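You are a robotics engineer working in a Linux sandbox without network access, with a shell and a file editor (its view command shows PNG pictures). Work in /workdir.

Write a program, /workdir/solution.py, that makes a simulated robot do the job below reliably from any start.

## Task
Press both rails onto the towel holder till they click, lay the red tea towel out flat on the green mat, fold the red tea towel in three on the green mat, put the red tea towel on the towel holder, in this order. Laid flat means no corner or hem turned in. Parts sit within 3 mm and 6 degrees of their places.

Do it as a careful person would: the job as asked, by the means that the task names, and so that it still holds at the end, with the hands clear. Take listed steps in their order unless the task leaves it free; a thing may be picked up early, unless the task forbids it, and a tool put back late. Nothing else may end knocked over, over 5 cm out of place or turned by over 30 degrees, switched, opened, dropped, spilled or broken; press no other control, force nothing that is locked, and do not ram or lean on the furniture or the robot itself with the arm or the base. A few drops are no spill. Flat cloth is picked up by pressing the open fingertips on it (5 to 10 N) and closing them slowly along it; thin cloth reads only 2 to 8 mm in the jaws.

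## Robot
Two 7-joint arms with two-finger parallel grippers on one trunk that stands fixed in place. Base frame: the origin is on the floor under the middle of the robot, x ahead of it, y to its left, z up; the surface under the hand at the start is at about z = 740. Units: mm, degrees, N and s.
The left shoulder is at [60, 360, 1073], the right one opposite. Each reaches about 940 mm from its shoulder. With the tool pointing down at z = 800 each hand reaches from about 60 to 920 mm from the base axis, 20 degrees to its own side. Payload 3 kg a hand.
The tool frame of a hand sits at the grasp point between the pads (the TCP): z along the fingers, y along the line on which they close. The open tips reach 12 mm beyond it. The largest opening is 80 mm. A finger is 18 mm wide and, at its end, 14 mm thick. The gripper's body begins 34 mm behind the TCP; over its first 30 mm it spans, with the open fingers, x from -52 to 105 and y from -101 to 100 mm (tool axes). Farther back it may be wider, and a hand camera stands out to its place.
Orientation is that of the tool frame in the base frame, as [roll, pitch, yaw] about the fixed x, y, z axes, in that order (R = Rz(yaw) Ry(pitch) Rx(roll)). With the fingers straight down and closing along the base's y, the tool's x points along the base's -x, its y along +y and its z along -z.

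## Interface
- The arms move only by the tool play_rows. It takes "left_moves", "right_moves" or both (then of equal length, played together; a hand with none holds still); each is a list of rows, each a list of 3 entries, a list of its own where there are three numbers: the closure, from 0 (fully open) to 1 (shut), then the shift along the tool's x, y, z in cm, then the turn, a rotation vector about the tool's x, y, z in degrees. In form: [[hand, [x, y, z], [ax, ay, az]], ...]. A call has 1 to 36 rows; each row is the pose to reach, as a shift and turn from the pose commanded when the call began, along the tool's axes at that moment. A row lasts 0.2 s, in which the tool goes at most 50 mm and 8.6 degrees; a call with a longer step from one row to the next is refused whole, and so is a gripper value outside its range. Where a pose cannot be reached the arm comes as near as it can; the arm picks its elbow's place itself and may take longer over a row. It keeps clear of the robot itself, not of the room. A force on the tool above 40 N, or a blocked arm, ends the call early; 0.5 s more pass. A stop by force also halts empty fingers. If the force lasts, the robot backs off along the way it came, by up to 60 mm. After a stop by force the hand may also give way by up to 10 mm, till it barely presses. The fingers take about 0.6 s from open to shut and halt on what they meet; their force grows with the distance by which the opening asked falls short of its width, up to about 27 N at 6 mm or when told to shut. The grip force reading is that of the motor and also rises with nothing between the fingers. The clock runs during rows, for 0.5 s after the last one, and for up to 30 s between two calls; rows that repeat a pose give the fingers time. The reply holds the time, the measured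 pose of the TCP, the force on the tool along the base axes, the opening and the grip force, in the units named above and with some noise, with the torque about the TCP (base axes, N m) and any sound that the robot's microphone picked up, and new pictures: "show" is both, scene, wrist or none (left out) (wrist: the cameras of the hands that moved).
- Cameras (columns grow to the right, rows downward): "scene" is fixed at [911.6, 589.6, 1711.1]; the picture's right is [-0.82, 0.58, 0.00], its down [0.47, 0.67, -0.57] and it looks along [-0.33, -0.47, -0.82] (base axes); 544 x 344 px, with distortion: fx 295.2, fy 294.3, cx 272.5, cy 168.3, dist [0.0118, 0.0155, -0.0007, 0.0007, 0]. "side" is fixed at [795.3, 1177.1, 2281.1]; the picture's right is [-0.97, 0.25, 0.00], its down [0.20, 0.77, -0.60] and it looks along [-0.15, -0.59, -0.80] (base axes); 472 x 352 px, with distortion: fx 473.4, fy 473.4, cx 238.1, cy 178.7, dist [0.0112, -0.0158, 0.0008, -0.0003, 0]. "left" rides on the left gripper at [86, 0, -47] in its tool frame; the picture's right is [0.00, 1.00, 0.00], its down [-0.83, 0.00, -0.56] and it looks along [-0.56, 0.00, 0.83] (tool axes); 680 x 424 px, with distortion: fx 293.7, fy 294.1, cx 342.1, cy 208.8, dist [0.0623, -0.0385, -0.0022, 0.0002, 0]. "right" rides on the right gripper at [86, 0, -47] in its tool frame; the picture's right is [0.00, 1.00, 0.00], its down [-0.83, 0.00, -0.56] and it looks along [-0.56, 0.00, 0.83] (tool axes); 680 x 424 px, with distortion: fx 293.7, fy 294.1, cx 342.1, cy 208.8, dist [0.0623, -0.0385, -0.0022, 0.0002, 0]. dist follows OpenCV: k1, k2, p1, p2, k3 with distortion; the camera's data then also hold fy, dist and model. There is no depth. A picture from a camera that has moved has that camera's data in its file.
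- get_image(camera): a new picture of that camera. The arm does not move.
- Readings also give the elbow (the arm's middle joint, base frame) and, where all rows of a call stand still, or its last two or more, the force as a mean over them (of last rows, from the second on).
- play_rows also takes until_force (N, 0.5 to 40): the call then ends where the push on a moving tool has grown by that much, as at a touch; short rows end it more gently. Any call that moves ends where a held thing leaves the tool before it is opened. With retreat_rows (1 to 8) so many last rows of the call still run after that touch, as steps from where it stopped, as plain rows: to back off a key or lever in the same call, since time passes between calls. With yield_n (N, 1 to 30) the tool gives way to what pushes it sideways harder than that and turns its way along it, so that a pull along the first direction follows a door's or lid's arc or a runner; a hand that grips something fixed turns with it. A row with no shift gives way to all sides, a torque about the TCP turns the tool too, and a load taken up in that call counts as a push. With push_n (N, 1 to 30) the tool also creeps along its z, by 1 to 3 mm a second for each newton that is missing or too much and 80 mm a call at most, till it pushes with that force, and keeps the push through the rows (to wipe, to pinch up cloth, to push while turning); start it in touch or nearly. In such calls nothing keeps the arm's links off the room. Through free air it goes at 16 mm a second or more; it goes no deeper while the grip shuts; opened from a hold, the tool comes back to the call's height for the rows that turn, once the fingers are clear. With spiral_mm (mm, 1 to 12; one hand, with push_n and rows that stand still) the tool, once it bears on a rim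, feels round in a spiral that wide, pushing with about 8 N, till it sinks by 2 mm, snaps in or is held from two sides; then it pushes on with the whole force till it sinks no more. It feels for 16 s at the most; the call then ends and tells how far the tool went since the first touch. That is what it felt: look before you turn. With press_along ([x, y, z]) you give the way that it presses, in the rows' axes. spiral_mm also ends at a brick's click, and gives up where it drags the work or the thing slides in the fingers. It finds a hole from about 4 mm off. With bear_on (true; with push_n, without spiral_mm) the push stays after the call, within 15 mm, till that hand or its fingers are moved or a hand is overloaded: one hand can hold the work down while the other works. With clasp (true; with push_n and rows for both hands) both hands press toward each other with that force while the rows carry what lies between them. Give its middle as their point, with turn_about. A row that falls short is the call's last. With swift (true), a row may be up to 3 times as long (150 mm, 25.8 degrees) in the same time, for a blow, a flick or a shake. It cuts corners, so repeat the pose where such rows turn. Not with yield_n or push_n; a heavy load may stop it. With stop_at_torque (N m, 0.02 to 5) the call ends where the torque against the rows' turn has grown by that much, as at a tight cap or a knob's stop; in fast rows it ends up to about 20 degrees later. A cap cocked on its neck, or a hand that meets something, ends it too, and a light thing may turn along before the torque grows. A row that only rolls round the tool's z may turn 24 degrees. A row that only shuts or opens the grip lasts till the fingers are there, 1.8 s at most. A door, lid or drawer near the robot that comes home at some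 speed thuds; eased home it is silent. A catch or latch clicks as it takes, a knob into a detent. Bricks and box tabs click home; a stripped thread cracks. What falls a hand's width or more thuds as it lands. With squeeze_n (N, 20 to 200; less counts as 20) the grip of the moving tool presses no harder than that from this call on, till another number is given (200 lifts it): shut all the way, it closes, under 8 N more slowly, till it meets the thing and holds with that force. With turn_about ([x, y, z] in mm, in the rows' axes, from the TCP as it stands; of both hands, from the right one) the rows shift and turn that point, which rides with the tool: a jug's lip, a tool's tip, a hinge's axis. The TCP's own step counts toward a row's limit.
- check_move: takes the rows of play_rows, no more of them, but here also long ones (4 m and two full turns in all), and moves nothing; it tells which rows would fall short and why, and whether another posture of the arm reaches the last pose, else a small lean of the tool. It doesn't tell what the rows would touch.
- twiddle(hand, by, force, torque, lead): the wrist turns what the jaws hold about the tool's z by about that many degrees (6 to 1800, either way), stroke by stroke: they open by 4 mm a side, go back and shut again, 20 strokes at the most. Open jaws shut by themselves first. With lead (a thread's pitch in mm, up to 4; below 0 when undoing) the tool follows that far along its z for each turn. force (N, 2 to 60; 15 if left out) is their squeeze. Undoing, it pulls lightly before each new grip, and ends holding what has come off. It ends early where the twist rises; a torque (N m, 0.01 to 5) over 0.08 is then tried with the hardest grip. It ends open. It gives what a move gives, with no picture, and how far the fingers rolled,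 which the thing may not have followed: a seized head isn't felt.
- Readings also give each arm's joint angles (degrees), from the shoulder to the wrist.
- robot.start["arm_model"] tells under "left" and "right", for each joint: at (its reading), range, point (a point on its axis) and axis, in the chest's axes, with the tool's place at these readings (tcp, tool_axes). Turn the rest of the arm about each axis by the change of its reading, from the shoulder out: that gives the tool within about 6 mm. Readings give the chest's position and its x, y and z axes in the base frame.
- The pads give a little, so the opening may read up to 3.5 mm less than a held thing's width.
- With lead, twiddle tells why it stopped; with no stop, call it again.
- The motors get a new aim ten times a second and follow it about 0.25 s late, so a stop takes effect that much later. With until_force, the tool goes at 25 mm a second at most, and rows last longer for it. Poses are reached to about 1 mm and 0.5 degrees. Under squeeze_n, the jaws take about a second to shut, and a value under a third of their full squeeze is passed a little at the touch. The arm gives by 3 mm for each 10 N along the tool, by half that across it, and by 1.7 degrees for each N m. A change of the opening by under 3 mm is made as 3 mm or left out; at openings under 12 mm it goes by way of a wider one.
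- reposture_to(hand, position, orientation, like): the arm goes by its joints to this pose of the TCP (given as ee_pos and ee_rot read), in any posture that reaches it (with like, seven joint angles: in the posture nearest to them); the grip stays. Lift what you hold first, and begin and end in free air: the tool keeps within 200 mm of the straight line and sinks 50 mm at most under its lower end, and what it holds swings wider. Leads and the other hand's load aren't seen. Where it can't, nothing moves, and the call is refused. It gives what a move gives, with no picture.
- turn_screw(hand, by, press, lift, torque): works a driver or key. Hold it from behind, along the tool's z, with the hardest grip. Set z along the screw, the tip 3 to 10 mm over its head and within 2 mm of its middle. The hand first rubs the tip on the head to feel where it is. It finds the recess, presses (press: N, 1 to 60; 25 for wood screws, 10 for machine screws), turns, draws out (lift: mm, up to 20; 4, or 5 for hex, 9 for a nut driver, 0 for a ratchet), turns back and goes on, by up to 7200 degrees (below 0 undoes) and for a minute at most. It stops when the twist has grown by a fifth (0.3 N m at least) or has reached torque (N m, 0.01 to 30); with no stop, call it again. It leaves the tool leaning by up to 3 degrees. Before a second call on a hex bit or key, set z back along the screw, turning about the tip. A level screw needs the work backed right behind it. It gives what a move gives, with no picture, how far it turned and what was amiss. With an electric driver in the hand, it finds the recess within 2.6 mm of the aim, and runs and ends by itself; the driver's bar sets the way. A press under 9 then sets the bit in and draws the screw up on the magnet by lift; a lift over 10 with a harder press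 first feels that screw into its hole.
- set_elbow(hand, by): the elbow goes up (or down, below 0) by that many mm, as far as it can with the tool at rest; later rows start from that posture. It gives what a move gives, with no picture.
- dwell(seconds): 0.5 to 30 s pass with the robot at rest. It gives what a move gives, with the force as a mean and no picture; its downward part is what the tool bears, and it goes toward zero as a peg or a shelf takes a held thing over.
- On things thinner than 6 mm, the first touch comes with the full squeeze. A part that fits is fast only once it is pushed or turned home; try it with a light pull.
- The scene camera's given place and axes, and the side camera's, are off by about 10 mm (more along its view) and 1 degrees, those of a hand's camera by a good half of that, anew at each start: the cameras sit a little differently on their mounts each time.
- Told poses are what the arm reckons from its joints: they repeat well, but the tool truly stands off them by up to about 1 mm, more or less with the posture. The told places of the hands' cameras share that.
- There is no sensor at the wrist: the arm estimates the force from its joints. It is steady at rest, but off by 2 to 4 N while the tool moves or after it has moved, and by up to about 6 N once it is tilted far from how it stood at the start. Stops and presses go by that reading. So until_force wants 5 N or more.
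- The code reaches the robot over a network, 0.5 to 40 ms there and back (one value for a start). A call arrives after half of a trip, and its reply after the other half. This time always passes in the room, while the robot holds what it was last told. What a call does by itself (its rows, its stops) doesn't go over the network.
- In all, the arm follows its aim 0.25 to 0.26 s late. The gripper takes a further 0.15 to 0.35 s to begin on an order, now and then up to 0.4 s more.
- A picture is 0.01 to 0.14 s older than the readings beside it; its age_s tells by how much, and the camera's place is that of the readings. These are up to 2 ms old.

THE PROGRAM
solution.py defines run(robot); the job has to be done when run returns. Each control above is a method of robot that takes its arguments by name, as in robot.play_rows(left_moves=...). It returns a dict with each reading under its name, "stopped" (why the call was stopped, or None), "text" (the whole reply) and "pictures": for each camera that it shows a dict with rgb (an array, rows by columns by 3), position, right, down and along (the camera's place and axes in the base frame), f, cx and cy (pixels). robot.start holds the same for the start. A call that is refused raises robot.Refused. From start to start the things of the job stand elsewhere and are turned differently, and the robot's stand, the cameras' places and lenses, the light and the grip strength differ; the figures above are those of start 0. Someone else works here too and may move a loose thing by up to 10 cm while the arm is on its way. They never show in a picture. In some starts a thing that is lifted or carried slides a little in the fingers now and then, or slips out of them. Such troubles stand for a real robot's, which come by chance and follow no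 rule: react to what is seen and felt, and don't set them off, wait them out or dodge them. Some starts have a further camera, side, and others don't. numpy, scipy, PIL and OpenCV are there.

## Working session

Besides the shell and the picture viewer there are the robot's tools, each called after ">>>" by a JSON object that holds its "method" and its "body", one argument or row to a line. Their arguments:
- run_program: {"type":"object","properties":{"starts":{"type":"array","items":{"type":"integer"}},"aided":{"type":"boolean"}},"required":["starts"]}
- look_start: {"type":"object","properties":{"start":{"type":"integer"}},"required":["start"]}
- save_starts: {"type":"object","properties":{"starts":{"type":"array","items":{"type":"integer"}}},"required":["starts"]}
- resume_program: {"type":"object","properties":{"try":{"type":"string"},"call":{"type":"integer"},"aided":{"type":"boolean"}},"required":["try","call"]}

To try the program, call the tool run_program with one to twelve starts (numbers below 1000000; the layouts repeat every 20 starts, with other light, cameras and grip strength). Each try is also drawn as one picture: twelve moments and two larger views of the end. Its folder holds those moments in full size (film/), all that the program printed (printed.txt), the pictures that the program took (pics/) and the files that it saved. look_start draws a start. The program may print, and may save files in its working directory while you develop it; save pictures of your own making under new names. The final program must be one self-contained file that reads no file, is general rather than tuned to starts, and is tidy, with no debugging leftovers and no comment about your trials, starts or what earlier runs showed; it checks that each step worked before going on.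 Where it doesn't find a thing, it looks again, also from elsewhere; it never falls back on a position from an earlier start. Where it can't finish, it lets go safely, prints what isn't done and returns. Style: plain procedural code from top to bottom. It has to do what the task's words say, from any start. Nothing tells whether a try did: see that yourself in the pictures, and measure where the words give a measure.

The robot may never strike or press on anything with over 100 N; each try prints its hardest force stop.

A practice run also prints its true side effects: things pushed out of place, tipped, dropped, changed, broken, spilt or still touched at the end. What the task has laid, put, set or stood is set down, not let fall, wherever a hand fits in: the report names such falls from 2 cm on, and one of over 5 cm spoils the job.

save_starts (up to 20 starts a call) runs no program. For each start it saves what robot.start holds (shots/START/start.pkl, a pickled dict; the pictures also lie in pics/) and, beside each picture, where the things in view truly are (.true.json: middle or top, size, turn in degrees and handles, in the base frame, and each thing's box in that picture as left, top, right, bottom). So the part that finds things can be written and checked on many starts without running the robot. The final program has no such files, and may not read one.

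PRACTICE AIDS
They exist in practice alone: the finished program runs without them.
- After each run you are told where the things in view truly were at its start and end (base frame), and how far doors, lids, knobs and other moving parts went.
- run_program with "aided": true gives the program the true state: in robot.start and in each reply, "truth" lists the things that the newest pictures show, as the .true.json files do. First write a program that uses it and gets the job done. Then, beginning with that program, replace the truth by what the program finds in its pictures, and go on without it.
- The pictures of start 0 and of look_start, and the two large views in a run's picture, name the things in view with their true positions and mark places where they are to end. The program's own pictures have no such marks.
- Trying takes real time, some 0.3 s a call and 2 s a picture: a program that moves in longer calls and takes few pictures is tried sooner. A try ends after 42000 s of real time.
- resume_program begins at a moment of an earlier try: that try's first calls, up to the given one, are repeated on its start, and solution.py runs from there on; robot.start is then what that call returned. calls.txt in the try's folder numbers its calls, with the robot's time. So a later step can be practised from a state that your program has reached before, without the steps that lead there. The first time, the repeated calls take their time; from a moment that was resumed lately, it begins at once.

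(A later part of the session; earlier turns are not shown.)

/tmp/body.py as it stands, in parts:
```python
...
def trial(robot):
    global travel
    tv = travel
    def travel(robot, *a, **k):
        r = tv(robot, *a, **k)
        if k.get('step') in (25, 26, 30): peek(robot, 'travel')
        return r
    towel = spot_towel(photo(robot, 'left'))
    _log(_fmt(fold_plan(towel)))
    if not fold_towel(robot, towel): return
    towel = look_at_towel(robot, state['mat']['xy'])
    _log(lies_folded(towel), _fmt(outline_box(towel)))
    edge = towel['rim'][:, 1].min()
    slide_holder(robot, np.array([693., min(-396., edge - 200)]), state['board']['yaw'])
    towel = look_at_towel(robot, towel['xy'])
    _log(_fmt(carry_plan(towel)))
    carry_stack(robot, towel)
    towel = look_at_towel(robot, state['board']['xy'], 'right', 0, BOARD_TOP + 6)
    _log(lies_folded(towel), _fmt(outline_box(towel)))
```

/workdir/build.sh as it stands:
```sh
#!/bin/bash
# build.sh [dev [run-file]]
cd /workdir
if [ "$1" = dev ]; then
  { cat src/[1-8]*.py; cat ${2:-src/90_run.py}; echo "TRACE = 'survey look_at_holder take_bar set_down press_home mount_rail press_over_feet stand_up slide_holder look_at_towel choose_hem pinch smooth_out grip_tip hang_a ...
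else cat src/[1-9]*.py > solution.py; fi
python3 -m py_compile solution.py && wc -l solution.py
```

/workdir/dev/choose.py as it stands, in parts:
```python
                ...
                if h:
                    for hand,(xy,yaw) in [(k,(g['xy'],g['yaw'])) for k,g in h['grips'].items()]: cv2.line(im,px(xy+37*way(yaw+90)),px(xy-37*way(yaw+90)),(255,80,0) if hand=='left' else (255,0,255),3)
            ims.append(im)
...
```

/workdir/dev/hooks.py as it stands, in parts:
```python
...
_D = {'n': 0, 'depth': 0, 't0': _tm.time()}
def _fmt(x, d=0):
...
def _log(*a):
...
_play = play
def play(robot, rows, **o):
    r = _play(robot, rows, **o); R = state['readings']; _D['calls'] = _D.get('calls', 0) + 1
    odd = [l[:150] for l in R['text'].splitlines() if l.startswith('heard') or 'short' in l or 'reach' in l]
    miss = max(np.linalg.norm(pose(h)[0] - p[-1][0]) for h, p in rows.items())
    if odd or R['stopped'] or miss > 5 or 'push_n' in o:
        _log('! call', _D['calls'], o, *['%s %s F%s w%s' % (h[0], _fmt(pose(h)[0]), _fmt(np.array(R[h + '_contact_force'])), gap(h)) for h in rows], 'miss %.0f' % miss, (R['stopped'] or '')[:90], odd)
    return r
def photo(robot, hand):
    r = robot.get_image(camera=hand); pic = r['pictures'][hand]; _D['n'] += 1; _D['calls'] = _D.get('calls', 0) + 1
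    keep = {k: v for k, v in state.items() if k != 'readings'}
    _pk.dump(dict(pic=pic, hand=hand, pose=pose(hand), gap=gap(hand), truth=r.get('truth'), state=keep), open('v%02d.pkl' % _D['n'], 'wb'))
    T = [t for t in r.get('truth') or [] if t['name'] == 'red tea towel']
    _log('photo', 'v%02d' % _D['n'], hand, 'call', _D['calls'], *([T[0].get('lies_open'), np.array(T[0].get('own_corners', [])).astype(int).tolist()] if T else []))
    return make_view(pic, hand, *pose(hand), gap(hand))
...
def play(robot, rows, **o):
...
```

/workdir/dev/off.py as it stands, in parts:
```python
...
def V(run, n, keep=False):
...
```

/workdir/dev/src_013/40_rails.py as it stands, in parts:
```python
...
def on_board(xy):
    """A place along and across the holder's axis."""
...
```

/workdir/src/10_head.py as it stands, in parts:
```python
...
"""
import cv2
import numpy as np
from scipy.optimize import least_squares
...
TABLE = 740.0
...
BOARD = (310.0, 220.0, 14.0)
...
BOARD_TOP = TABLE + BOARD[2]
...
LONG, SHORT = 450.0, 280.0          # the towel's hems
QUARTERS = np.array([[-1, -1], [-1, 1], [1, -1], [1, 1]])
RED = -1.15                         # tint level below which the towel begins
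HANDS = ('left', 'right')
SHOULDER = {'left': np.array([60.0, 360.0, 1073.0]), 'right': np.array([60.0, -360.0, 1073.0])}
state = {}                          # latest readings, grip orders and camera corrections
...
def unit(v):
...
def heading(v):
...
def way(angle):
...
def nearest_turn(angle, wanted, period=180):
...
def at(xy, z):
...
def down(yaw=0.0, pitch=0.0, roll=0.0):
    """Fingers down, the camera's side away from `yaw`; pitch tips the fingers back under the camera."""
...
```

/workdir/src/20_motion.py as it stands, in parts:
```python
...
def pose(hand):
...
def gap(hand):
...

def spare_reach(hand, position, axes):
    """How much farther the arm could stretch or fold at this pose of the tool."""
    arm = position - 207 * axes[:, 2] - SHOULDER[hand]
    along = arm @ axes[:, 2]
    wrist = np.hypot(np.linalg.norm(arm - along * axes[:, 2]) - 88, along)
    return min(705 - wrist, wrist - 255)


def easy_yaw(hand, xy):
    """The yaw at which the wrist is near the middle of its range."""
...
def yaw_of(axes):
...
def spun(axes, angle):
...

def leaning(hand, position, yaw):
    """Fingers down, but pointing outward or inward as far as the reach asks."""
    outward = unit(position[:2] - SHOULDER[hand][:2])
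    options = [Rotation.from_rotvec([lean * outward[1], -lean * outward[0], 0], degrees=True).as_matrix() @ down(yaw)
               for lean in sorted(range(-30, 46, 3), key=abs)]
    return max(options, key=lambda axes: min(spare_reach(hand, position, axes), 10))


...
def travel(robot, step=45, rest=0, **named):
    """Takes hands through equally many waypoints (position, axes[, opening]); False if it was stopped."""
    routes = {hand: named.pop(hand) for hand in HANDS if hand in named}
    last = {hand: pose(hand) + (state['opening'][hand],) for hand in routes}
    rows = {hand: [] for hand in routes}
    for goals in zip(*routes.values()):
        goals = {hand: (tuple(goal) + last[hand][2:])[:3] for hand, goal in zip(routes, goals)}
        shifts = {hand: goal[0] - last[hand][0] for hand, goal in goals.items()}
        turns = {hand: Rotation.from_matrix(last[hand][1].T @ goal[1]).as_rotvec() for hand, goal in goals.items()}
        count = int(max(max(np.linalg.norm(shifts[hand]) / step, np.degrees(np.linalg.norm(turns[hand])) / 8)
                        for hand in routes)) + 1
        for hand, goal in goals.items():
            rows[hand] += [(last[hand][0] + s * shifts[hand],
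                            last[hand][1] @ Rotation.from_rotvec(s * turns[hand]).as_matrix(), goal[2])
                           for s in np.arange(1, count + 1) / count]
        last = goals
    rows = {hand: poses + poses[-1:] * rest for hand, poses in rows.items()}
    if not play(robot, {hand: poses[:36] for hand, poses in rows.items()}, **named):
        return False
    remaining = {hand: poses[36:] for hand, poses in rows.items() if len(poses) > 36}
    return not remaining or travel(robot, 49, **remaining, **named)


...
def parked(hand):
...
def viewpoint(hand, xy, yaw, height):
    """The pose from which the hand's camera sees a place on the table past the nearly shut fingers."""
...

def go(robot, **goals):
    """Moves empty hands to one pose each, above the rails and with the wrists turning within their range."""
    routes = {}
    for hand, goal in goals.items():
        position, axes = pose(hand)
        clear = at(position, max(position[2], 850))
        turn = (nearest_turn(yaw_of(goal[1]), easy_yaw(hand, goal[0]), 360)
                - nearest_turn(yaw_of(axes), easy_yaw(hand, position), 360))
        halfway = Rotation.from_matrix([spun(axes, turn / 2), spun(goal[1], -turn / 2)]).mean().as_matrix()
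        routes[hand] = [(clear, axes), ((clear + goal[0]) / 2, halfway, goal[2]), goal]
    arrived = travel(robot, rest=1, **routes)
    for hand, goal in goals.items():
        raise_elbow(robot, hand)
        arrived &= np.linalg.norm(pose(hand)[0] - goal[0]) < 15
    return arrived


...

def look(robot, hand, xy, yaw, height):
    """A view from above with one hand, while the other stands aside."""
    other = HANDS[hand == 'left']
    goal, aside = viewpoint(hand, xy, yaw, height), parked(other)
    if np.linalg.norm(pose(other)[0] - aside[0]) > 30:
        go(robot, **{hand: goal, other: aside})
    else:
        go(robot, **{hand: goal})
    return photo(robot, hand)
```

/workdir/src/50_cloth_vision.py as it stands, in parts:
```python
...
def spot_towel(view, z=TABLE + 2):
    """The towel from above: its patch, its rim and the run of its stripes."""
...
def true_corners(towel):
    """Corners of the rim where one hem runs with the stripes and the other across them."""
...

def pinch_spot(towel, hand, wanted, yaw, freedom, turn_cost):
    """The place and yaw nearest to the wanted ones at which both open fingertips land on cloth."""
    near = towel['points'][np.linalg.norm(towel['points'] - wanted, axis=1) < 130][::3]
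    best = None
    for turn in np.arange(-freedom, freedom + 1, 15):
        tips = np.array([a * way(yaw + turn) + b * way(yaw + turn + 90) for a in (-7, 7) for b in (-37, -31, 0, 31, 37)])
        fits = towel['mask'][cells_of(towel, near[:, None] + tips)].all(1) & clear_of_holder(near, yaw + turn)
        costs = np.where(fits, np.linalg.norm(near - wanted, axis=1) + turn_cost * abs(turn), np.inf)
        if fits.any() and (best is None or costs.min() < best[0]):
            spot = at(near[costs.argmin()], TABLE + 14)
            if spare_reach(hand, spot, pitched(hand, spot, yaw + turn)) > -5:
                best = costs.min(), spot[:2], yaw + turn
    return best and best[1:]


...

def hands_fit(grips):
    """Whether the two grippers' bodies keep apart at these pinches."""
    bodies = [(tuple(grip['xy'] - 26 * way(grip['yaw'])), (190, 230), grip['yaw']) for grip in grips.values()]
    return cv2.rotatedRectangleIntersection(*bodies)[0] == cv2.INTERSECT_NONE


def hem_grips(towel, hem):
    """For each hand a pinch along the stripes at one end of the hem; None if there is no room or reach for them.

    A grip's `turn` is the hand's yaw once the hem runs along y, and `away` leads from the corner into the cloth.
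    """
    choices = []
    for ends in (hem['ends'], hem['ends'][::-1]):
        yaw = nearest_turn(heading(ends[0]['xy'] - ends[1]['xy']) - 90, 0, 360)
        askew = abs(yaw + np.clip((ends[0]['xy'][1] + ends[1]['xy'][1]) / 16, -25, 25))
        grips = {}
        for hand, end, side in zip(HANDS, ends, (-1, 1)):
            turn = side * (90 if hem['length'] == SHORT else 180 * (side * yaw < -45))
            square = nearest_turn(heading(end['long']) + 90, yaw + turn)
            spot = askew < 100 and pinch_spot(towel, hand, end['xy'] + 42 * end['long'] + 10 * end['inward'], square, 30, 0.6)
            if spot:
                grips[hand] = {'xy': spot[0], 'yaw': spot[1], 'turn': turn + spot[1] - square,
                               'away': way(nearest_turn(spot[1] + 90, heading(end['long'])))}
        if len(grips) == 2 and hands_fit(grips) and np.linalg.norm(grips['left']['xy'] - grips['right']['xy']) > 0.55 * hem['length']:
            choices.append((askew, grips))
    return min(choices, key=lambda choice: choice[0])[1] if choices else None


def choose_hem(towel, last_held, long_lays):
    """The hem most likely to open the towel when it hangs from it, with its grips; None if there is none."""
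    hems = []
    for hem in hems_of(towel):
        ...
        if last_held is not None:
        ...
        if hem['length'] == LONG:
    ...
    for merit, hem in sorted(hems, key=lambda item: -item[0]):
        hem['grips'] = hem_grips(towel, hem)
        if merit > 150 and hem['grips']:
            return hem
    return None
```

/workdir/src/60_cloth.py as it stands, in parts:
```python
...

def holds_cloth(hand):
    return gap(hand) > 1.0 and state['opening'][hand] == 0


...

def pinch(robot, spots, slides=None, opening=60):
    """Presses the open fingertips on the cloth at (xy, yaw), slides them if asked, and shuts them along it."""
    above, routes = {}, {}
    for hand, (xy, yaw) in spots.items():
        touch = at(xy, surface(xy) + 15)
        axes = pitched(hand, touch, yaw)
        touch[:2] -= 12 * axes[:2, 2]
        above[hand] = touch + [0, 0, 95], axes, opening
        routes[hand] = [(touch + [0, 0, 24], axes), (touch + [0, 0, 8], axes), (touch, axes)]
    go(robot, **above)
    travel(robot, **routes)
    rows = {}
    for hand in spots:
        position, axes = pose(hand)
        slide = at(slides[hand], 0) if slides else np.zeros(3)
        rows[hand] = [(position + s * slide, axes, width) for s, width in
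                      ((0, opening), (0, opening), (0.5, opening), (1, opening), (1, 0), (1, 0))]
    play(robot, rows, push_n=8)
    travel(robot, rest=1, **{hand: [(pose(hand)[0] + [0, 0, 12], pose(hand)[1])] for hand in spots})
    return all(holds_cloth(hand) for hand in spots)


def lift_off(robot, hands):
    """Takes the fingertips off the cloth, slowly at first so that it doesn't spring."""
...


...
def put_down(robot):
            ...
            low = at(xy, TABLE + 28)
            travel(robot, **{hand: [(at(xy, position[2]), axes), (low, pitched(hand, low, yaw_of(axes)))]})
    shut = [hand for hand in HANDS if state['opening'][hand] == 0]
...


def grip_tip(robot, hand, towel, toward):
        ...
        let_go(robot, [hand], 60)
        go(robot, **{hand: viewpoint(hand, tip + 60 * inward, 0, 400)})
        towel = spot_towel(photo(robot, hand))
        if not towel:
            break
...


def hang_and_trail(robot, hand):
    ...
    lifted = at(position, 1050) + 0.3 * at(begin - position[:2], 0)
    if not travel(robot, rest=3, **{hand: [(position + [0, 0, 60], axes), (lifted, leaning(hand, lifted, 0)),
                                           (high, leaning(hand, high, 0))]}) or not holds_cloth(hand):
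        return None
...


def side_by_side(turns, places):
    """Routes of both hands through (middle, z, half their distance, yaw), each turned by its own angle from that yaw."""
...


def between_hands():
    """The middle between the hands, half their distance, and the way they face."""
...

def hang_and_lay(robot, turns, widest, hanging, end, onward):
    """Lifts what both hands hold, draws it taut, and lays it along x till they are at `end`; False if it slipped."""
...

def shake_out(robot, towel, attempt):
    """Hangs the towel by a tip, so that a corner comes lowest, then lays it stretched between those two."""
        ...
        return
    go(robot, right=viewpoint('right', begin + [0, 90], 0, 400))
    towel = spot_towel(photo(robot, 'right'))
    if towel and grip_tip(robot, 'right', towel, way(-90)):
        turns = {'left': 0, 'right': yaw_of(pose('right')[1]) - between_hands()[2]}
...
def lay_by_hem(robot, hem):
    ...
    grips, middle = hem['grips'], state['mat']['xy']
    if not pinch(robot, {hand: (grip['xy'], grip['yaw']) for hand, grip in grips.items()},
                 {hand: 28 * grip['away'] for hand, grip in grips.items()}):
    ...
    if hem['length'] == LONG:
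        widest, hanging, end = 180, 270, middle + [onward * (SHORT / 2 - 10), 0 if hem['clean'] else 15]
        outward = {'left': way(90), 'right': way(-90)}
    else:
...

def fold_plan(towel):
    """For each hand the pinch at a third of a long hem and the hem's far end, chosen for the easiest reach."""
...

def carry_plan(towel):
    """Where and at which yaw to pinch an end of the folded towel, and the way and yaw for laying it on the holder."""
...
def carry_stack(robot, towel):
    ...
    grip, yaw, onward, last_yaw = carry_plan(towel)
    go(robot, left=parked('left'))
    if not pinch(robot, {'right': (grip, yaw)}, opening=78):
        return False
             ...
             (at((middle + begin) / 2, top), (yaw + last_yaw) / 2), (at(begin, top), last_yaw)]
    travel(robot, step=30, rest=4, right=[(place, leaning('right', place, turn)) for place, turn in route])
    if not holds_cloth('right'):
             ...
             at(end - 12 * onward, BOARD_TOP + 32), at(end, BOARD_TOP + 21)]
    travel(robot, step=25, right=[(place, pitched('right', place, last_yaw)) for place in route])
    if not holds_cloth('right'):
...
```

View /tmp/a.png

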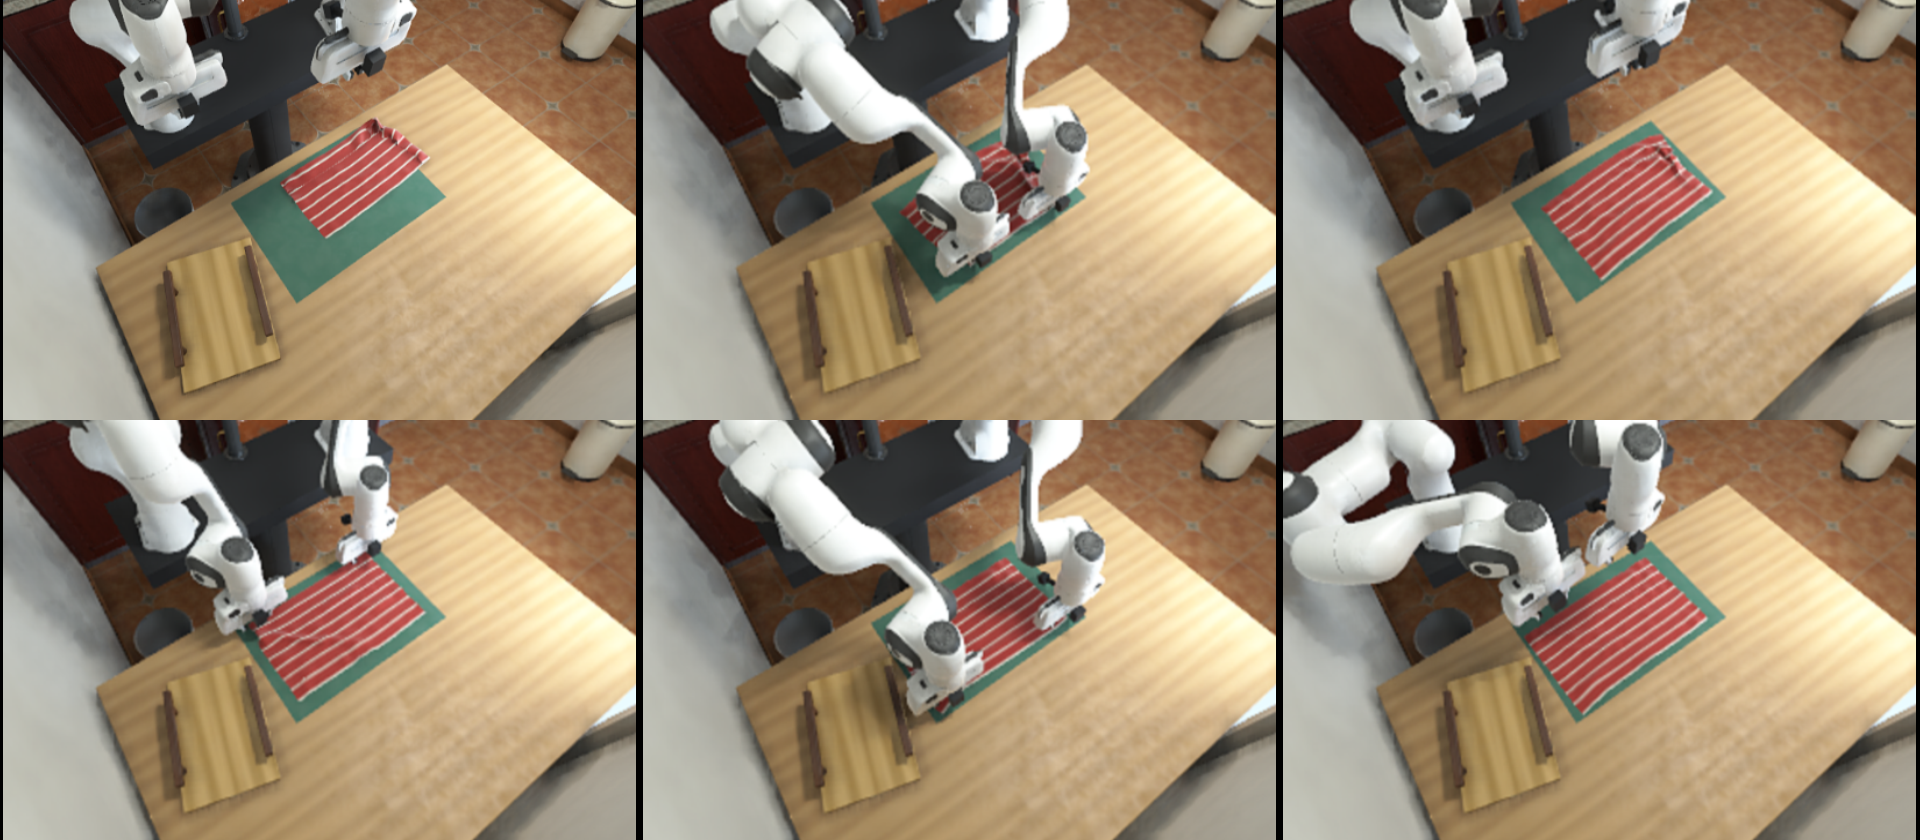

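```bash
cd /workdir; python3 - <<'EOF'
p='src/20_motion.py'; s=open(p).read()
i=s.index('def leaning('); j=s.index('def play(')
s=s[:i]+'''def leanings(hand, position, yaw):
    """Poses with the fingers down but pointing more and more outward or inward."""
    outward = unit(position[:2] - SHOULDER[hand][:2])
    return [(position, Rotation.from_rotvec([lean * outward[1], -lean * outward[0], 0], degrees=True).as_matrix() @ down(yaw))
            for lean in sorted(range(-30, 46, 5), key=abs)]


def pitchings(hand, position, yaw):
    """Poses with the fingertips level and the hand pitched more and more, as far as the table allows."""
    return [(position, down(yaw, pitch)) for pitch in (0, -5, 5, -10, 10, -15, 15, -19, 20, 25, 30)]


def arm_balls(hand, position, axes):
    """Rows of middle and radius that stand for forearm, wrist and gripper at this pose, with the elbow up."""
    flange = position - 207 * axes[:, 2]
    arm = flange - SHOULDER[hand]
    outward = unit(arm - (arm @ axes[:, 2]) * axes[:, 2])
    wrist = flange - 88 * outward
    line, length = unit(wrist - SHOULDER[hand]), np.clip(np.linalg.norm(wrist - SHOULDER[hand]), 150, 715)
    along = (327 ** 2 - 393 ** 2 + length ** 2) / (2 * length)
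    elbow = SHOULDER[hand] + along * line + np.sqrt(327 ** 2 - along ** 2) * unit([0, 0, 1] - line[2] * line)
    inner = np.cross(axes[:, 2], outward) * (1 if hand == 'left' else -1)
    balls = [(elbow + s * (wrist - elbow) + aside * inner, radius) for s, aside, radius in
             ((0, 0, 70), (0.2, 0, 62), (0.4, 15, 62), (0.55, 65, 42), (0.7, 80, 38), (0.85, 80, 42), (1, 80, 52), (1, 0, 52))]
    balls += [(position - back * axes[:, 2], 46) for back in (115, 160, 205, 250)]
    balls += [(position + axes @ [x, y, -62], 35) for x, y in ((0, -70), (0, -25), (0, 25), (0, 70), (72, 0), (-22, 0))]
    return np.array([np.r_[middle, radius] for middle, radius in balls])


def arm_gap(one, other):
    return (np.linalg.norm(one[:, None, :3] - other[:, :3], axis=2) - one[:, None, 3] - other[:, 3]).min()


def easiest(options):
    """Of each hand's poses the first that lie within reach and keep the arms apart, and by how much they miss that."""
    rated = [[(min(spare_reach(hand, *option) - 8, 0), rank, arm_balls(hand, *option), option)
              for rank, option in enumerate(poses)] for hand, poses in options.items()]
    best = None
    for choice in itertools.product(*rated):
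        misses, ranks, balls, poses = zip(*choice)
        miss = sum(misses) + (min(arm_gap(*balls) - 35, 0) if len(balls) == 2 else 0)
        if best is None or miss - 0.1 * sum(ranks) > best[0]:
            best = miss - 0.1 * sum(ranks), dict(zip(options, poses)), -miss
    return best[1:]


def leaning(hand, position, yaw):
    return easiest({hand: leanings(hand, position, yaw)})[0][hand]


def pitched(hand, position, yaw):
    return easiest({hand: pitchings(hand, position, yaw)})[0][hand]


'''+s[j:]
i=s.index('def go(robot'); j=s.index('def photo(')
s=s[:i]+'''def drawn_apart(places):
    """The two hands' places, moved out to their own sides till one arm can pass the other."""
    left, right = places['left'], places['right']
    low = min(right[1], max((left[1] + right[1]) / 2 - 170, -400))
    return {'left': np.array([left[0], max(left[1], low + 340), left[2]]), 'right': np.array([right[0], low, right[2]])}


def go(robot, **goals):
    """Moves empty hands to one pose each, above the rails, clear of each other and with the wrists within their range."""
    starts = {hand: at(pose(hand)[0], max(pose(hand)[0][2], 850)) for hand in goals}
    leaving, nearing = starts, {hand: goal[0] for hand, goal in goals.items()}
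    if len(goals) == 2:
        leaving, nearing = drawn_apart(leaving), drawn_apart(nearing)
    routes = {}
    for hand, goal in goals.items():
        position, axes = pose(hand)
        turn = (nearest_turn(yaw_of(goal[1]), easy_yaw(hand, goal[0]), 360)
                - nearest_turn(yaw_of(axes), easy_yaw(hand, position), 360))
        halfway = Rotation.from_matrix([spun(axes, turn / 2), spun(goal[1], -turn / 2)]).mean().as_matrix()
        routes[hand] = [(starts[hand], axes), (leaving[hand], axes), ((leaving[hand] + nearing[hand]) / 2, halfway, goal[2]),
                        (nearing[hand], goal[1]), goal]
    arrived = travel(robot, rest=1, **routes)
    for hand, goal in goals.items():
        raise_elbow(robot, hand)
        arrived &= np.linalg.norm(pose(hand)[0] - goal[0]) < 25
    return arrived


def go_alone(robot, hand, goal):
    """Moves one hand to a pose while the other, unless it holds something, stands aside."""
    other = HANDS[hand == 'left']
    if holds(other) or np.linalg.norm(pose(other)[0] - parked(other)[0]) < 30:
        return go(robot, **{hand: goal})
    return go(robot, **{hand: goal, other: parked(other)})


'''+s[j:]
i=s.index('def look(robot')
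s=s[:i]+'''def look(robot, hand, xy, yaw, height):
    go_alone(robot, hand, viewpoint(hand, xy, yaw, height))
    return photo(robot, hand)


'''
s=s.replace('''def spare_reach(''','''def holds(hand):
    return gap(hand) > 1.0 and state['opening'][hand] == 0


def spare_reach(''')
s=s.replace('''        count = int(max(max(np.linalg.norm(shifts[hand]) / step, np.degrees(np.linalg.norm(turns[hand])) / 8)
                        for hand in routes)) + 1
''','''        count = int(0.99 + max(max(np.linalg.norm(shifts[hand]) / step, np.degrees(np.linalg.norm(turns[hand])) / 8)
                               for hand in routes))
''')
s=s.replace('''    rows = {hand: poses + poses[-1:] * rest for hand, poses in rows.items()}
''','''    rows = {hand: poses + [last[hand]] * max(rest, not poses) for hand, poses in rows.items()}
''')
open(p,'w').write(s)

p='src/10_head.py'; s=open(p).read()
s=s.replace("import cv2\n","import itertools\n\nimport cv2\n")
open(p,'w').write(s)

p='src/50_cloth_vision.py'; s=open(p).read()
s=s.replace('''            spot = at(near[costs.argmin()], TABLE + 14)
            if spare_reach(hand, spot, pitched(hand, spot, yaw + turn)) > -5:
                best = costs.min(), spot[:2], yaw + turn
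    return best and best[1:]
''','''            spot = near[costs.argmin()], yaw + turn
            if pinch_poses({hand: spot})[1] < 13:
                best = costs.min(), spot
    return best and best[1]
''')
s=s.replace('''def pinch_spot(''','''def pinch_poses(spots):
    """For each hand the pose with its fingertips on the cloth at (xy, yaw), and by how much reach and room fall short."""
    options = {}
    for hand, (xy, yaw) in spots.items():
        on_top = np.all(np.abs(on_board(xy)) < np.array(BOARD[:2]) / 2)
        touch = at(xy, (BOARD_TOP if on_top else TABLE) + 15)
        options[hand] = [(touch - 12 * at(axes[:2, 2], 0), axes) for _, axes in pitchings(hand, touch, yaw)]
    return easiest(options)


def pinch_spot(''')
i=s.index('def hands_fit'); j=s.index('def choose_hem')
s=s[:i]+'''def hem_grips(towel, hem):
    """How hard it is to take the hem, and for each hand a pinch along the stripes at one end; None if it can't be done.

    A grip's `turn` is the hand's yaw once the hem runs along y, and `away` leads from the corner into the cloth.
    """
    choices = []
    for ends in (hem['ends'], hem['ends'][::-1]):
        yaw = nearest_turn(heading(ends[0]['xy'] - ends[1]['xy']) - 90, 0, 360)
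        grips = {}
        for hand, end, side in zip(HANDS, ends, (-1, 1)):
            turn = side * (90 if hem['length'] == SHORT else 180 * (side * yaw < -45))
            square = nearest_turn(heading(end['long']) + 90, yaw + turn)
            wanted = end['xy'] + 42 * end['long'] + 10 * end['inward']
            spot = abs(yaw) < 125 and pinch_spot(towel, hand, wanted, square, 30, 0.6)
            if spot:
                grips[hand] = {'spot': spot, 'turn': turn + spot[1] - square, 'astray': np.linalg.norm(spot[0] - wanted),
                               'away': way(nearest_turn(spot[1] + 90, heading(end['long'])))}
        if len(grips) == 2:
            miss = pinch_poses({hand: grip['spot'] for hand, grip in grips.items()})[1]
            if miss < 25 and np.linalg.norm(grips['left']['spot'][0] - grips['right']['spot'][0]) > 0.55 * hem['length']:
                choices.append((miss + 0.05 * abs(yaw) + 0.3 * sum(grip['astray'] for grip in grips.values()), grips))
    return min(choices, key=lambda choice: choice[0]) if choices else None


'''+s[j:]
s=s.replace('''        hem['grips'] = hem_grips(towel, hem)
        if merit > 150 and hem['grips']:
            return hem
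''','''        taken = merit > 150 and hem_grips(towel, hem)
        if taken:
            return dict(hem, grips=taken[1])
''')
open(p,'w').write(s)

p='src/60_cloth.py'; s=open(p).read()
i=s.index('def holds_cloth'); j=s.index('def lift_off')
s=s[:i]+'''def pinch(robot, spots, slides=None, opening=60):
    """Presses the open fingertips on the cloth at (xy, yaw), slides them if asked, and shuts them along it."""
    poses, _ = pinch_poses(spots)
    above = {hand: (touch + [0, 0, 95], axes, opening) for hand, (touch, axes) in poses.items()}
    if not (go(robot, **above) if len(above) == 2 else go_alone(robot, *next(iter(above.items())))):
        return False
    if not travel(robot, **{hand: [(touch + [0, 0, rise], axes) for rise in (24, 8, 0)] for hand, (touch, axes) in poses.items()}):
        return False
    rows = {}
    for hand in spots:
        position, axes = pose(hand)
        slide = at(slides[hand], 0) if slides else np.zeros(3)
        rows[hand] = [(position + s * slide, axes, width) for s, width in
                      ((0, opening), (0, opening), (0.5, opening), (1, opening), (1, 0), (1, 0))]
    play(robot, rows, push_n=8)
    travel(robot, rest=1, **{hand: [(pose(hand)[0] + [0, 0, 12], pose(hand)[1])] for hand in spots})
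    return all(holds(hand) for hand in spots)


'''+s[j:]
s=s.replace('holds_cloth(','holds(')
s=s.replace("(low, pitched(hand, low, yaw_of(axes)))","pitched(hand, low, yaw_of(axes))")
s=s.replace('''[(position + [0, 0, 60], axes), (lifted, leaning(hand, lifted, 0)),
                                           (high, leaning(hand, high, 0))]}) or not holds(hand):''','''[(position + [0, 0, 60], axes), leaning(hand, lifted, 0),
                                           leaning(hand, high, 0)]}) or not holds(hand):''')
s=s.replace('''        go(robot, **{hand: viewpoint(hand, tip + 60 * inward, 0, 400)})
        towel = spot_towel(photo(robot, hand))
''','''        towel = spot_towel(look(robot, hand, tip + 60 * inward, 0, 400))
''')
s=s.replace('''    go(robot, right=viewpoint('right', begin + [0, 90], 0, 400))
    towel = spot_towel(photo(robot, 'right'))
''','''    towel = spot_towel(look(robot, 'right', begin + [0, 90], 0, 400))
''')
i=s.index('def side_by_side'); j=s.index('def between_hands')
s=s[:i]+'''def carry_both(robot, turns, places, **options):
    """Takes both hands through (middle, z, half their distance, yaw), each turned by its own angle from that yaw."""
    route = []
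    for middle, z, half, yaw in places:
        tilted = pitchings if z < 800 else leanings
        route.append(easiest({hand: tilted(hand, at(middle + side * half * way(yaw + 90), z), yaw + turns[hand])
                              for hand, side in zip(HANDS, (1, -1))})[0])
    return travel(robot, **options, **{hand: [poses[hand] for poses in route] for hand in HANDS})


'''+s[j:]
i=s.index('def hang_and_lay'); j=s.index('def shake_out')
s=s[:i]+'''def hang(robot, turns, place, top, widest):
    """Lifts what both hands hold till it hangs free over a place and draws it taut; half its width, or None if it slipped."""
    middle, half, yaw = between_hands()
    half = min(half, widest - 15)
    lifted = carry_both(robot, turns, [(middle + s * (place - middle), z, half, yaw * turned) for s, z, turned in
                                       ((0.1, 830, 0.8), (0.45, (top + 860) / 2, 0.4), (0.85, top + 15, 0), (1, top, 0))],
                        step=40, rest=1)
    if not lifted or not all(holds(hand) for hand in HANDS):
        return None
    slack = carry_both(robot, turns, [(place, top, widest, 0)], step=5, until_force=5)
    return between_hands()[1] - (0 if slack else 3) if all(holds(hand) for hand in HANDS) else None


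def hang_and_lay(robot, turns, widest, hanging, end, onward):
    """Lets the towel hang from both hands, and lays it along x till they are at `end`; False if it slipped."""
    begin = np.array([np.clip(end[0] - onward * (hanging + 70), 270, 850), end[1]])
    half = hang(robot, turns, begin, TABLE + hanging + 50, widest)
    if not half:
        return False
    laid = carry_both(robot, turns, [
        (begin + [onward * 8, 0], TABLE + hanging + 28, half, 0), (end - [onward * 45, 0], TABLE + 37, half, 0),
        (end - [onward * 12, 0], TABLE + 26, half - 1, 0), (end, TABLE + 15, half - 4, 0)], step=35)
    return laid and all(holds(hand) for hand in HANDS)


'''+s[j:]
s=s.replace("{hand: (grip['xy'], grip['yaw']) for hand, grip in grips.items()}","{hand: grip['spot'] for hand, grip in grips.items()}")
i=s.index('def fold_plan'); j=s.index('def carry_plan')
s=s[:i]+'''def fold_grips(towel):
    """Pinches at both long hems, a third of the way along them; their `away` leads to the longer part."""
    corners = [corner['xy'] for corner in true_corners(towel)]
    corners.sort(key=lambda xy: xy[0])
    hems = [sorted(corners[:2], key=lambda xy: xy[1]), sorted(corners[2:], key=lambda xy: xy[1])]
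    across = unit(sum(hems[1]) - sum(hems[0]))
    choices = []
    for order in (1, -1):
        ends = []
        for (first, last), side in zip((hem[::order] for hem in hems), (1, -1)):
            along = unit(last - first)
            ends.append({'xy': (2 * first + last) / 3 - 42 * along, 'long': along, 'inward': side * across})
        choices.append(hem_grips(towel, {'ends': ends, 'length': SHORT}))
    return min(filter(None, choices), key=lambda choice: choice[0], default=(0, None))[1]


def fold_towel(robot, towel):
    """Lifts the towel at a third of its length, lays its long end on the mat and the two other thirds back over that."""
    grips = fold_grips(towel)
    if not grips or not pinch(robot, {hand: grip['spot'] for hand, grip in grips.items()}):
        return False
    turns = {hand: grip['turn'] for hand, grip in grips.items()}
    onward = -np.sign(grips['left']['away'] @ way(between_hands()[2])) * way(0)
    middle = state['mat']['xy']
    hem = middle + [np.clip(520 - middle[0], -50, 50), 80] - LONG / 6 * onward
    half = hang(robot, turns, hem - 25 * onward, TABLE + 320, 140)
    if not half or not carry_both(robot, turns, [(hem + along * onward, TABLE + height, half, 0) for along, height in FOLDING],
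                                  step=20) or not all(holds(hand) for hand in HANDS):
        return False
    here = {hand: pose(hand) for hand in HANDS}
    play(robot, {hand: [(position + at(-onward * shift, rise), axes, 30) for shift, rise in
                        ((0, 0), (15, 1), (30, 2), (45, 3), (55, 20), (55, 60))]
                 for hand, (position, axes) in here.items()})
    return True


'''+s[j:]
s=s.replace("    go(robot, left=parked('left'))\n    if not pinch(robot, {'right': (grip, yaw)}, opening=78):","    if not pinch(robot, {'right': (grip, yaw)}, opening=78):")
s=s.replace("[(place, leaning('right', place, turn)) for place, turn in route]","[leaning('right', place, turn) for place, turn in route]")
s=s.replace("[(place, pitched('right', place, last_yaw)) for place in route]","[pitched('right', place, last_yaw) for place in route]")
open(p,'w').write(s)

p='src/10_head.py'; s=open(p).read()
s=s.replace("QUARTERS =","FOLDING = [(-10, 298), (160, 140), (112, 127), (68, 92), (42, 50), (33, 23)]      # from the lowest hem: onward, up\nQUARTERS =")
open(p,'w').write(s)
EOF
sed -i "s/(k,(g\['xy'\],g\['yaw'\]))/(k,g['spot'])/" dev/choose.py
sed -i "s/hang_and_lay shake_out/hang hang_and_lay shake_out/" build.sh
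python3 - <<'EOF'
p='/workdir/dev/hooks.py'; s=open(p).read()
s+='''_raise = raise_elbow
def raise_elbow(robot, hand):
    before = state['readings']; _raise(robot, hand)
    if state['readings'] is not before:
        _D['calls'] = _D.get('calls', 0) + 1
        _log('! elbow', hand, _fmt(pose(hand)[0]), before[hand + '_elbow'], state['readings'][hand + '_elbow'])
'''
open(p,'w').write(s)
EOF
cat > /tmp/t.py <<'EOF'
exec(open('/workdir/dev/off.py').read())
v=V('016_start14',4); t=spot_towel(v); t0=time.time(); g=fold_grips(t); print(g, time.time()-t0)
P,miss=pinch_poses({h:x['spot'] for h,x in g.items()}); print(miss, {h:Rotation.from_matrix(p[1]@np.diag([-1,1,-1])).as_euler('ZYX',degrees=True) for h,p in P.items()}, arm_gap(*[arm_balls(h,*P[h]) for h in HANDS]))
print('crash', arm_gap(arm_balls('left',np.array([575.6,-103.2,1019.1]),down(0,5)),arm_balls('right',np.array([557.2,-293.2,958.5]),down(0,-5))))
state['board']['xy']=np.array([500,-900.])
for mx in (420,470,520,570,620):
  for my in (-105,-55,-5,45):
    r=[]
    for dy in (-75,75):
      for far in HANDS:
        near=HANDS[far=='left']
        P,miss=pinch_poses({far:(np.array([mx+130,my+dy]),180),near:(np.array([mx-130,my+dy]),0)}); r.append((round(miss),round(arm_gap(*[arm_balls(h,*P[h]) for h in HANDS]))))
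    print(mx,my,r)
EOF
python3 /tmp/t.py
```

```text
{'left': {'spot': (array([508.5, -54.1]), np.float64(2.0018828045434844)), 'turn': np.float64(-90.0), 'astray': np.float64(1.631576080452334), 'away': array([ 0., -1.])}, 'right': {'spot': (array([751.5, -46.6]), np.float64(182.7639050391104)), 'turn': np.float64(90.0), 'astray': np.float64(3.735245703731599), 'away': array([ 0., -1.])}} 0.2799866199493408
17.372032890042902 {'left': array([  2., -19.,   0.]), 'right': array([-177.2,   -5. ,    0. ])} 17.83498369818605
crash 13.817820779045903
420 -105 [(9, 33), (0, 49), (0, 35), (0, 51)]
420 -55 [(0, 46), (0, 42), (0, 51), (0, 51)]
420 -5 [(0, 38), (0, 37), (0, 36), (0, 37)]
420 45 [(0, 35), (0, 51), (0, 41), (0, 36)]
470 -105 [(5, 36), (0, 40), (0, 40), (0, 41)]
470 -55 [(0, 43), (0, 49), (0, 41), (0, 40)]
470 -5 [(0, 41), (0, 44), (0, 43), (0, 40)]
470 45 [(0, 40), (0, 41), (0, 48), (0, 43)]
520 -105 [(0, 38), (0, 36), (0, 46), (0, 45)]
520 -55 [(0, 38), (0, 38), (0, 35), (0, 46)]
520 -5 [(0, 35), (0, 35), (0, 35), (0, 48)]
520 45 [(0, 46), (0, 45), (0, 37), (0, 38)]
570 -105 [(31, 29), (0, 44), (0, 35), (0, 44)]
570 -55 [(6, 33), (0, 38), (0, 44), (0, 44)]
570 -5 [(0, 44), (0, 35), (0, 45), (0, 37)]
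570 45 [(0, 35), (0, 44), (0, 38), (2, 33)]
620 -105 [(76, 20), (0, 35), (16, 20), (5, 36)]
620 -55 [(49, -11), (0, 37), (8, 27), (16, 19)]
620 -5 [(31, 6), (0, 40), (0, 39), (27, 16)]
620 45 [(16, 20), (5, 36), (0, 37), (44, -5)]
```

```bash
cd /workdir; cat > /tmp/t.py <<'EOF'
exec(open('/workdir/dev/off.py').read())
v=V('016_start14',4); t=spot_towel(v)
hg=hem_grips
def hem_grips(t,h):
    r=hg(t,h); print([e['xy'] for e in h['ends']], r and (r[0], {k:(x['spot'],x['astray']) for k,x in r[1].items()})); return r
fold_grips(t)
for s in ({'left':(np.array([515,-201.]),2),'right':(np.array([758,-190.]),182)},):
    P,miss=pinch_poses(s); print(miss,{h:Rotation.from_matrix(p[1]@np.diag([-1,1,-1])).as_euler('ZYX',degrees=True) for h,p in P.items()},arm_gap(*[arm_balls(h,*P[h]) for h in HANDS]))
EOF
python3 /tmp/t.py
```

```text
[array([ 506.8, -243.3]), array([ 774.2, -232. ])] (np.float64(26.817474833789728), {'left': ((array([ 516. , -201.1]), np.float64(2.0018828045434702)), np.float64(0.7639187343539243)), 'right': ((array([ 754.5, -192.1]), np.float64(182.7639050391104)), np.float64(7.825812572095135))})
[array([498.7, -12.7]), array([763.2,  -3.6])] (np.float64(23.580511920102875), {'left': ((array([508.5, -54.1]), np.float64(2.0018828045434844)), np.float64(1.631576080452334)), 'right': ((array([751.5, -46.6]), np.float64(182.7639050391104)), np.float64(3.735245703731599))})
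20.59514907408112 {'left': array([  2., -19.,  -0.]), 'right': array([-178.,    0.,    0.])} 14.404850925918879
```

```bash
cd /workdir; python3 - <<'EOF'
p='src/60_cloth.py'; s=open(p).read()
s=s.replace('''    above = {hand: (touch + [0, 0, 95], axes, opening) for hand, (touch, axes) in poses.items()}
''','''    farthest = max(touch[0] for touch, _ in poses.values())
    above = {hand: (touch + [0, 0, 45 if touch[0] < farthest - 100 else 95], axes, opening)
             for hand, (touch, axes) in poses.items()}
''')
open(p,'w').write(s)
p='src/20_motion.py'; s=open(p).read()
s=s.replace('''    leaving, nearing = starts, {hand: goal[0] for hand, goal in goals.items()}
''','''    leaving, nearing = starts, {hand: at(goal[0], max(goal[0][2], 850)) for hand, goal in goals.items()}
''')
open(p,'w').write(s)
EOF
cat > dev/fake.py <<'EOF'
exec(open('/workdir/dev/off.py').read())
REC=[]
def setpose(h,p,a,w):
    state['readings'][h+'_ee_pos']=list(p); state['readings'][h+'_ee_rot']=Rotation.from_matrix(a).as_euler('xyz',degrees=True); state['readings'][h+'_width']=max(w,3); state['opening'][h]=w
def play(robot, rows, **o):
    n=len(next(iter(rows.values()))); g=[]; sp=[]; j7=[]
    for k in range(n):
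        for h in rows: setpose(h,*rows[h][k])
        g.append(arm_gap(*[arm_balls(h,*pose(h)) for h in HANDS])); sp.append(min(spare_reach(h,*pose(h)) for h in rows))
    REC.append((n,round(min(g)),round(min(sp)))); return True
def raise_elbow(*a): pass
def fake_start(xy):
    state['readings']={}; REC.clear(); setpose('left',*viewpoint('left',xy,0,470)); setpose('right',*parked('right'))
def shifted(t,d):
    t=dict(t)
    for k in ('grid','rim','points','xy'): t[k]=t[k]+d
    return t
EOF
cat > /tmp/t.py <<'EOF'
exec(open('/workdir/dev/fake.py').read())
v=V('016_start14',4); t=spot_towel(v); state['board']['xy']=np.array([500,-900.]); state['rails']=[]
for mx,my in ((420,-55),(470,-105),(470,45),(520,-55),(570,-55),(570,45),(620,45),(620,-105)):
  for dx in (-10,15):
    state['mat']['xy']=np.array([mx,my],float); tt=shifted(t,state['mat']['xy']+[dx,0]-t['xy']); fake_start(tt['xy'])
    g=fold_grips(tt); r=fold_towel(None,tt); print(mx,my,dx,r,g and [g[h]['spot'][0] for h in HANDS],[x[1:] for x in REC])
EOF
python3 /tmp/t.py
```

```text
420 -55 -10 True [array([529.5,  22.5]), array([286.5,  15. ])] [(56, -52), (40, 95), (43, 104), (41, 100), (39, 62), (77, 184), (100, 36), (99, 162)]
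420 -55 15 True [array([554.5,  22.5]), array([311.5,  15. ])] [(52, -35), (34, 107), (38, 116), (36, 113), (35, 76), (77, 184), (100, 36), (99, 162)]
470 -105 -10 True [array([579.5, -27.5]), array([336.5, -35. ])] [(51, -55), (36, 72), (38, 83), (37, 79), (38, 57), (70, 142), (92, 80), (92, 178)]
470 -105 15 True [array([604.5, -27.5]), array([361.5, -35. ])] [(61, -35), (46, 87), (48, 97), (47, 93), (42, 73), (70, 142), (92, 80), (92, 178)]
470 45 -10 True [array([579.5, 122.5]), array([336.5, 115. ])] [(49, 21), (33, 194), (37, 194), (35, 196), (30, 94), (69, 97), (92, 44), (91, 132)]
470 45 15 True [array([604.5, 122.5]), array([361.5, 115. ])] [(47, 22), (33, 187), (37, 187), (35, 189), (29, 94), (69, 97), (92, 44), (91, 132)]
520 -55 -10 True [array([629.5,  22.5]), array([386.5,  15. ])] [(55, 4), (40, 105), (42, 105), (41, 107), (33, 120), (70, 142), (92, 80), (92, 178)]
520 -55 15 True [array([654.5,  22.5]), array([411.5,  15. ])] [(49, 20), (33, 84), (37, 84), (35, 86), (27, 99), (70, 142), (92, 80), (92, 178)]
570 -55 -10 True [array([679.5,  22.5]), array([436.5,  15. ])] [(60, 24), (41, 62), (45, 62), (43, 64), (43, 78), (71, 142), (92, 80), (92, 178)]
570 -55 15 True [array([704.5,  22.5]), array([461.5,  15. ])] [(55, 19), (37, 56), (40, 56), (38, 58), (40, 67), (71, 142), (92, 80), (92, 178)]
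570 45 -10 True [array([679.5, 122.5]), array([436.5, 115. ])] [(51, 18), (30, 119), (35, 119), (33, 121), (32, 95), (69, 97), (92, 44), (91, 132)]
570 45 15 True [array([704.5, 122.5]), array([461.5, 115. ])] [(51, 32), (31, 79), (36, 79), (34, 81), (30, 89), (70, 97), (92, 44), (91, 132)]
620 45 -10 True [array([729.5, 122.5]), array([486.5, 115. ])] [(55, 45), (37, 56), (41, 56), (39, 58), (35, 55), (65, 57), (86, 72), (85, 89)]
620 45 15 True [array([754.5, 122.5]), array([511.5, 115. ])] [(46, 22), (29, 15), (32, 15), (30, 17), (32, 36), (65, 57), (86, 72), (85, 89)]
620 -105 -10 True [array([729.5, -27.5]), array([486.5, -35. ])] [(45, 19), (30, 10), (31, 10), (30, 12), (30, 21), (64, 99), (86, 114), (86, 132)]
620 -105 15 True [array([ 519., -182.]), array([ 757.5, -173. ])] [(33, 36), (8, 61), (14, 61), (11, 63), (12, 68), (62, 98), (86, 114), (86, 132)]
```

```bash
cd /workdir; python3 - <<'EOF'
p='src/20_motion.py'; s=open(p).read()
s=s.replace('''    return {'left': np.array([left[0], max(left[1], low + 340), left[2]]), 'right': np.array([right[0], low, right[2]])}
''','''    return {hand: np.array([max(places[hand][0], 370), y, places[hand][2]])
            for hand, y in zip(HANDS, (max(left[1], low + 340), low))}
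''')
open(p,'w').write(s)
p='src/60_cloth.py'; s=open(p).read()
s=s.replace('''        widest, hanging, end = 180, 270, middle + [onward * (SHORT / 2 - 10), 0 if hem['clean'] else 15]
''','''        widest, hanging = 180, 270
        end = middle + [onward * (SHORT / 2 - 20) + np.clip((520 - middle[0]) / 8, -10, 10), 4 if hem['clean'] else 15]
''')
open(p,'w').write(s)
EOF
sed -i "s/_log(_fmt(fold_plan(towel)))/_log(_fmt(fold_grips(towel)))/; s/in (25, 26, 30)/in (20, 25, 30, 5)/" /tmp/body.py; python3 dev/mk.py 016_start14 4 /tmp/body.py
```

```text
1329 solution.py
photo v04 left call 115
```

>>> {"method": "resume_program", "body": {
  "try": "016_start14",
  "call": 115,
  "aided": true
}}

```text
start 14: the program ran to its end; ended at 343 s after 37 calls; force stops 0; side effects: none; picture: runs/018_start14/film.png
truly, at the start (base frame, mm): towel holder middle [693.0, -396.0, 754.0], turned -107.0 degrees; side rail middle [682.0, -431.0, 778.0], turned -107.0 degrees; side rail middle [703.0, -362.0, 778.0], turned -107.0 degrees; red tea towel middle [539.0, 270.0, 762.0], its own corners [[579.0, 259.0, 742.0], [608.0, 164.0, 769.0], [431.0, 311.0, 743.0], [599.0, 388.0, 751.0]], 24% lying open; green mat top [620.0, -105.0, 740.0], turned -90.0 degrees; towel holder top [693.0, -396.0, 754.0], turned -107.0 degrees
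truly, at the end (base frame, mm): towel holder middle [693.0, -398.0, 754.0], turned -107.0 degrees; side rail middle [664.0, -493.0, 778.0], turned -107.0 degrees; side rail middle [722.0, -302.0, 778.0], turned -107.0 degrees; red tea towel middle [697.0, -389.0, 761.0], its own corners [[564.0, -418.0, 757.0], [781.0, -480.0, 755.0], [847.0, -386.0, 756.0], [598.0, -291.0, 768.0]], 32% lying open; green mat top [620.0, -105.0, 740.0], turned -90.0 degrees; towel holder top [693.0, -398.0, 754.0], turned -107.0 degrees
```

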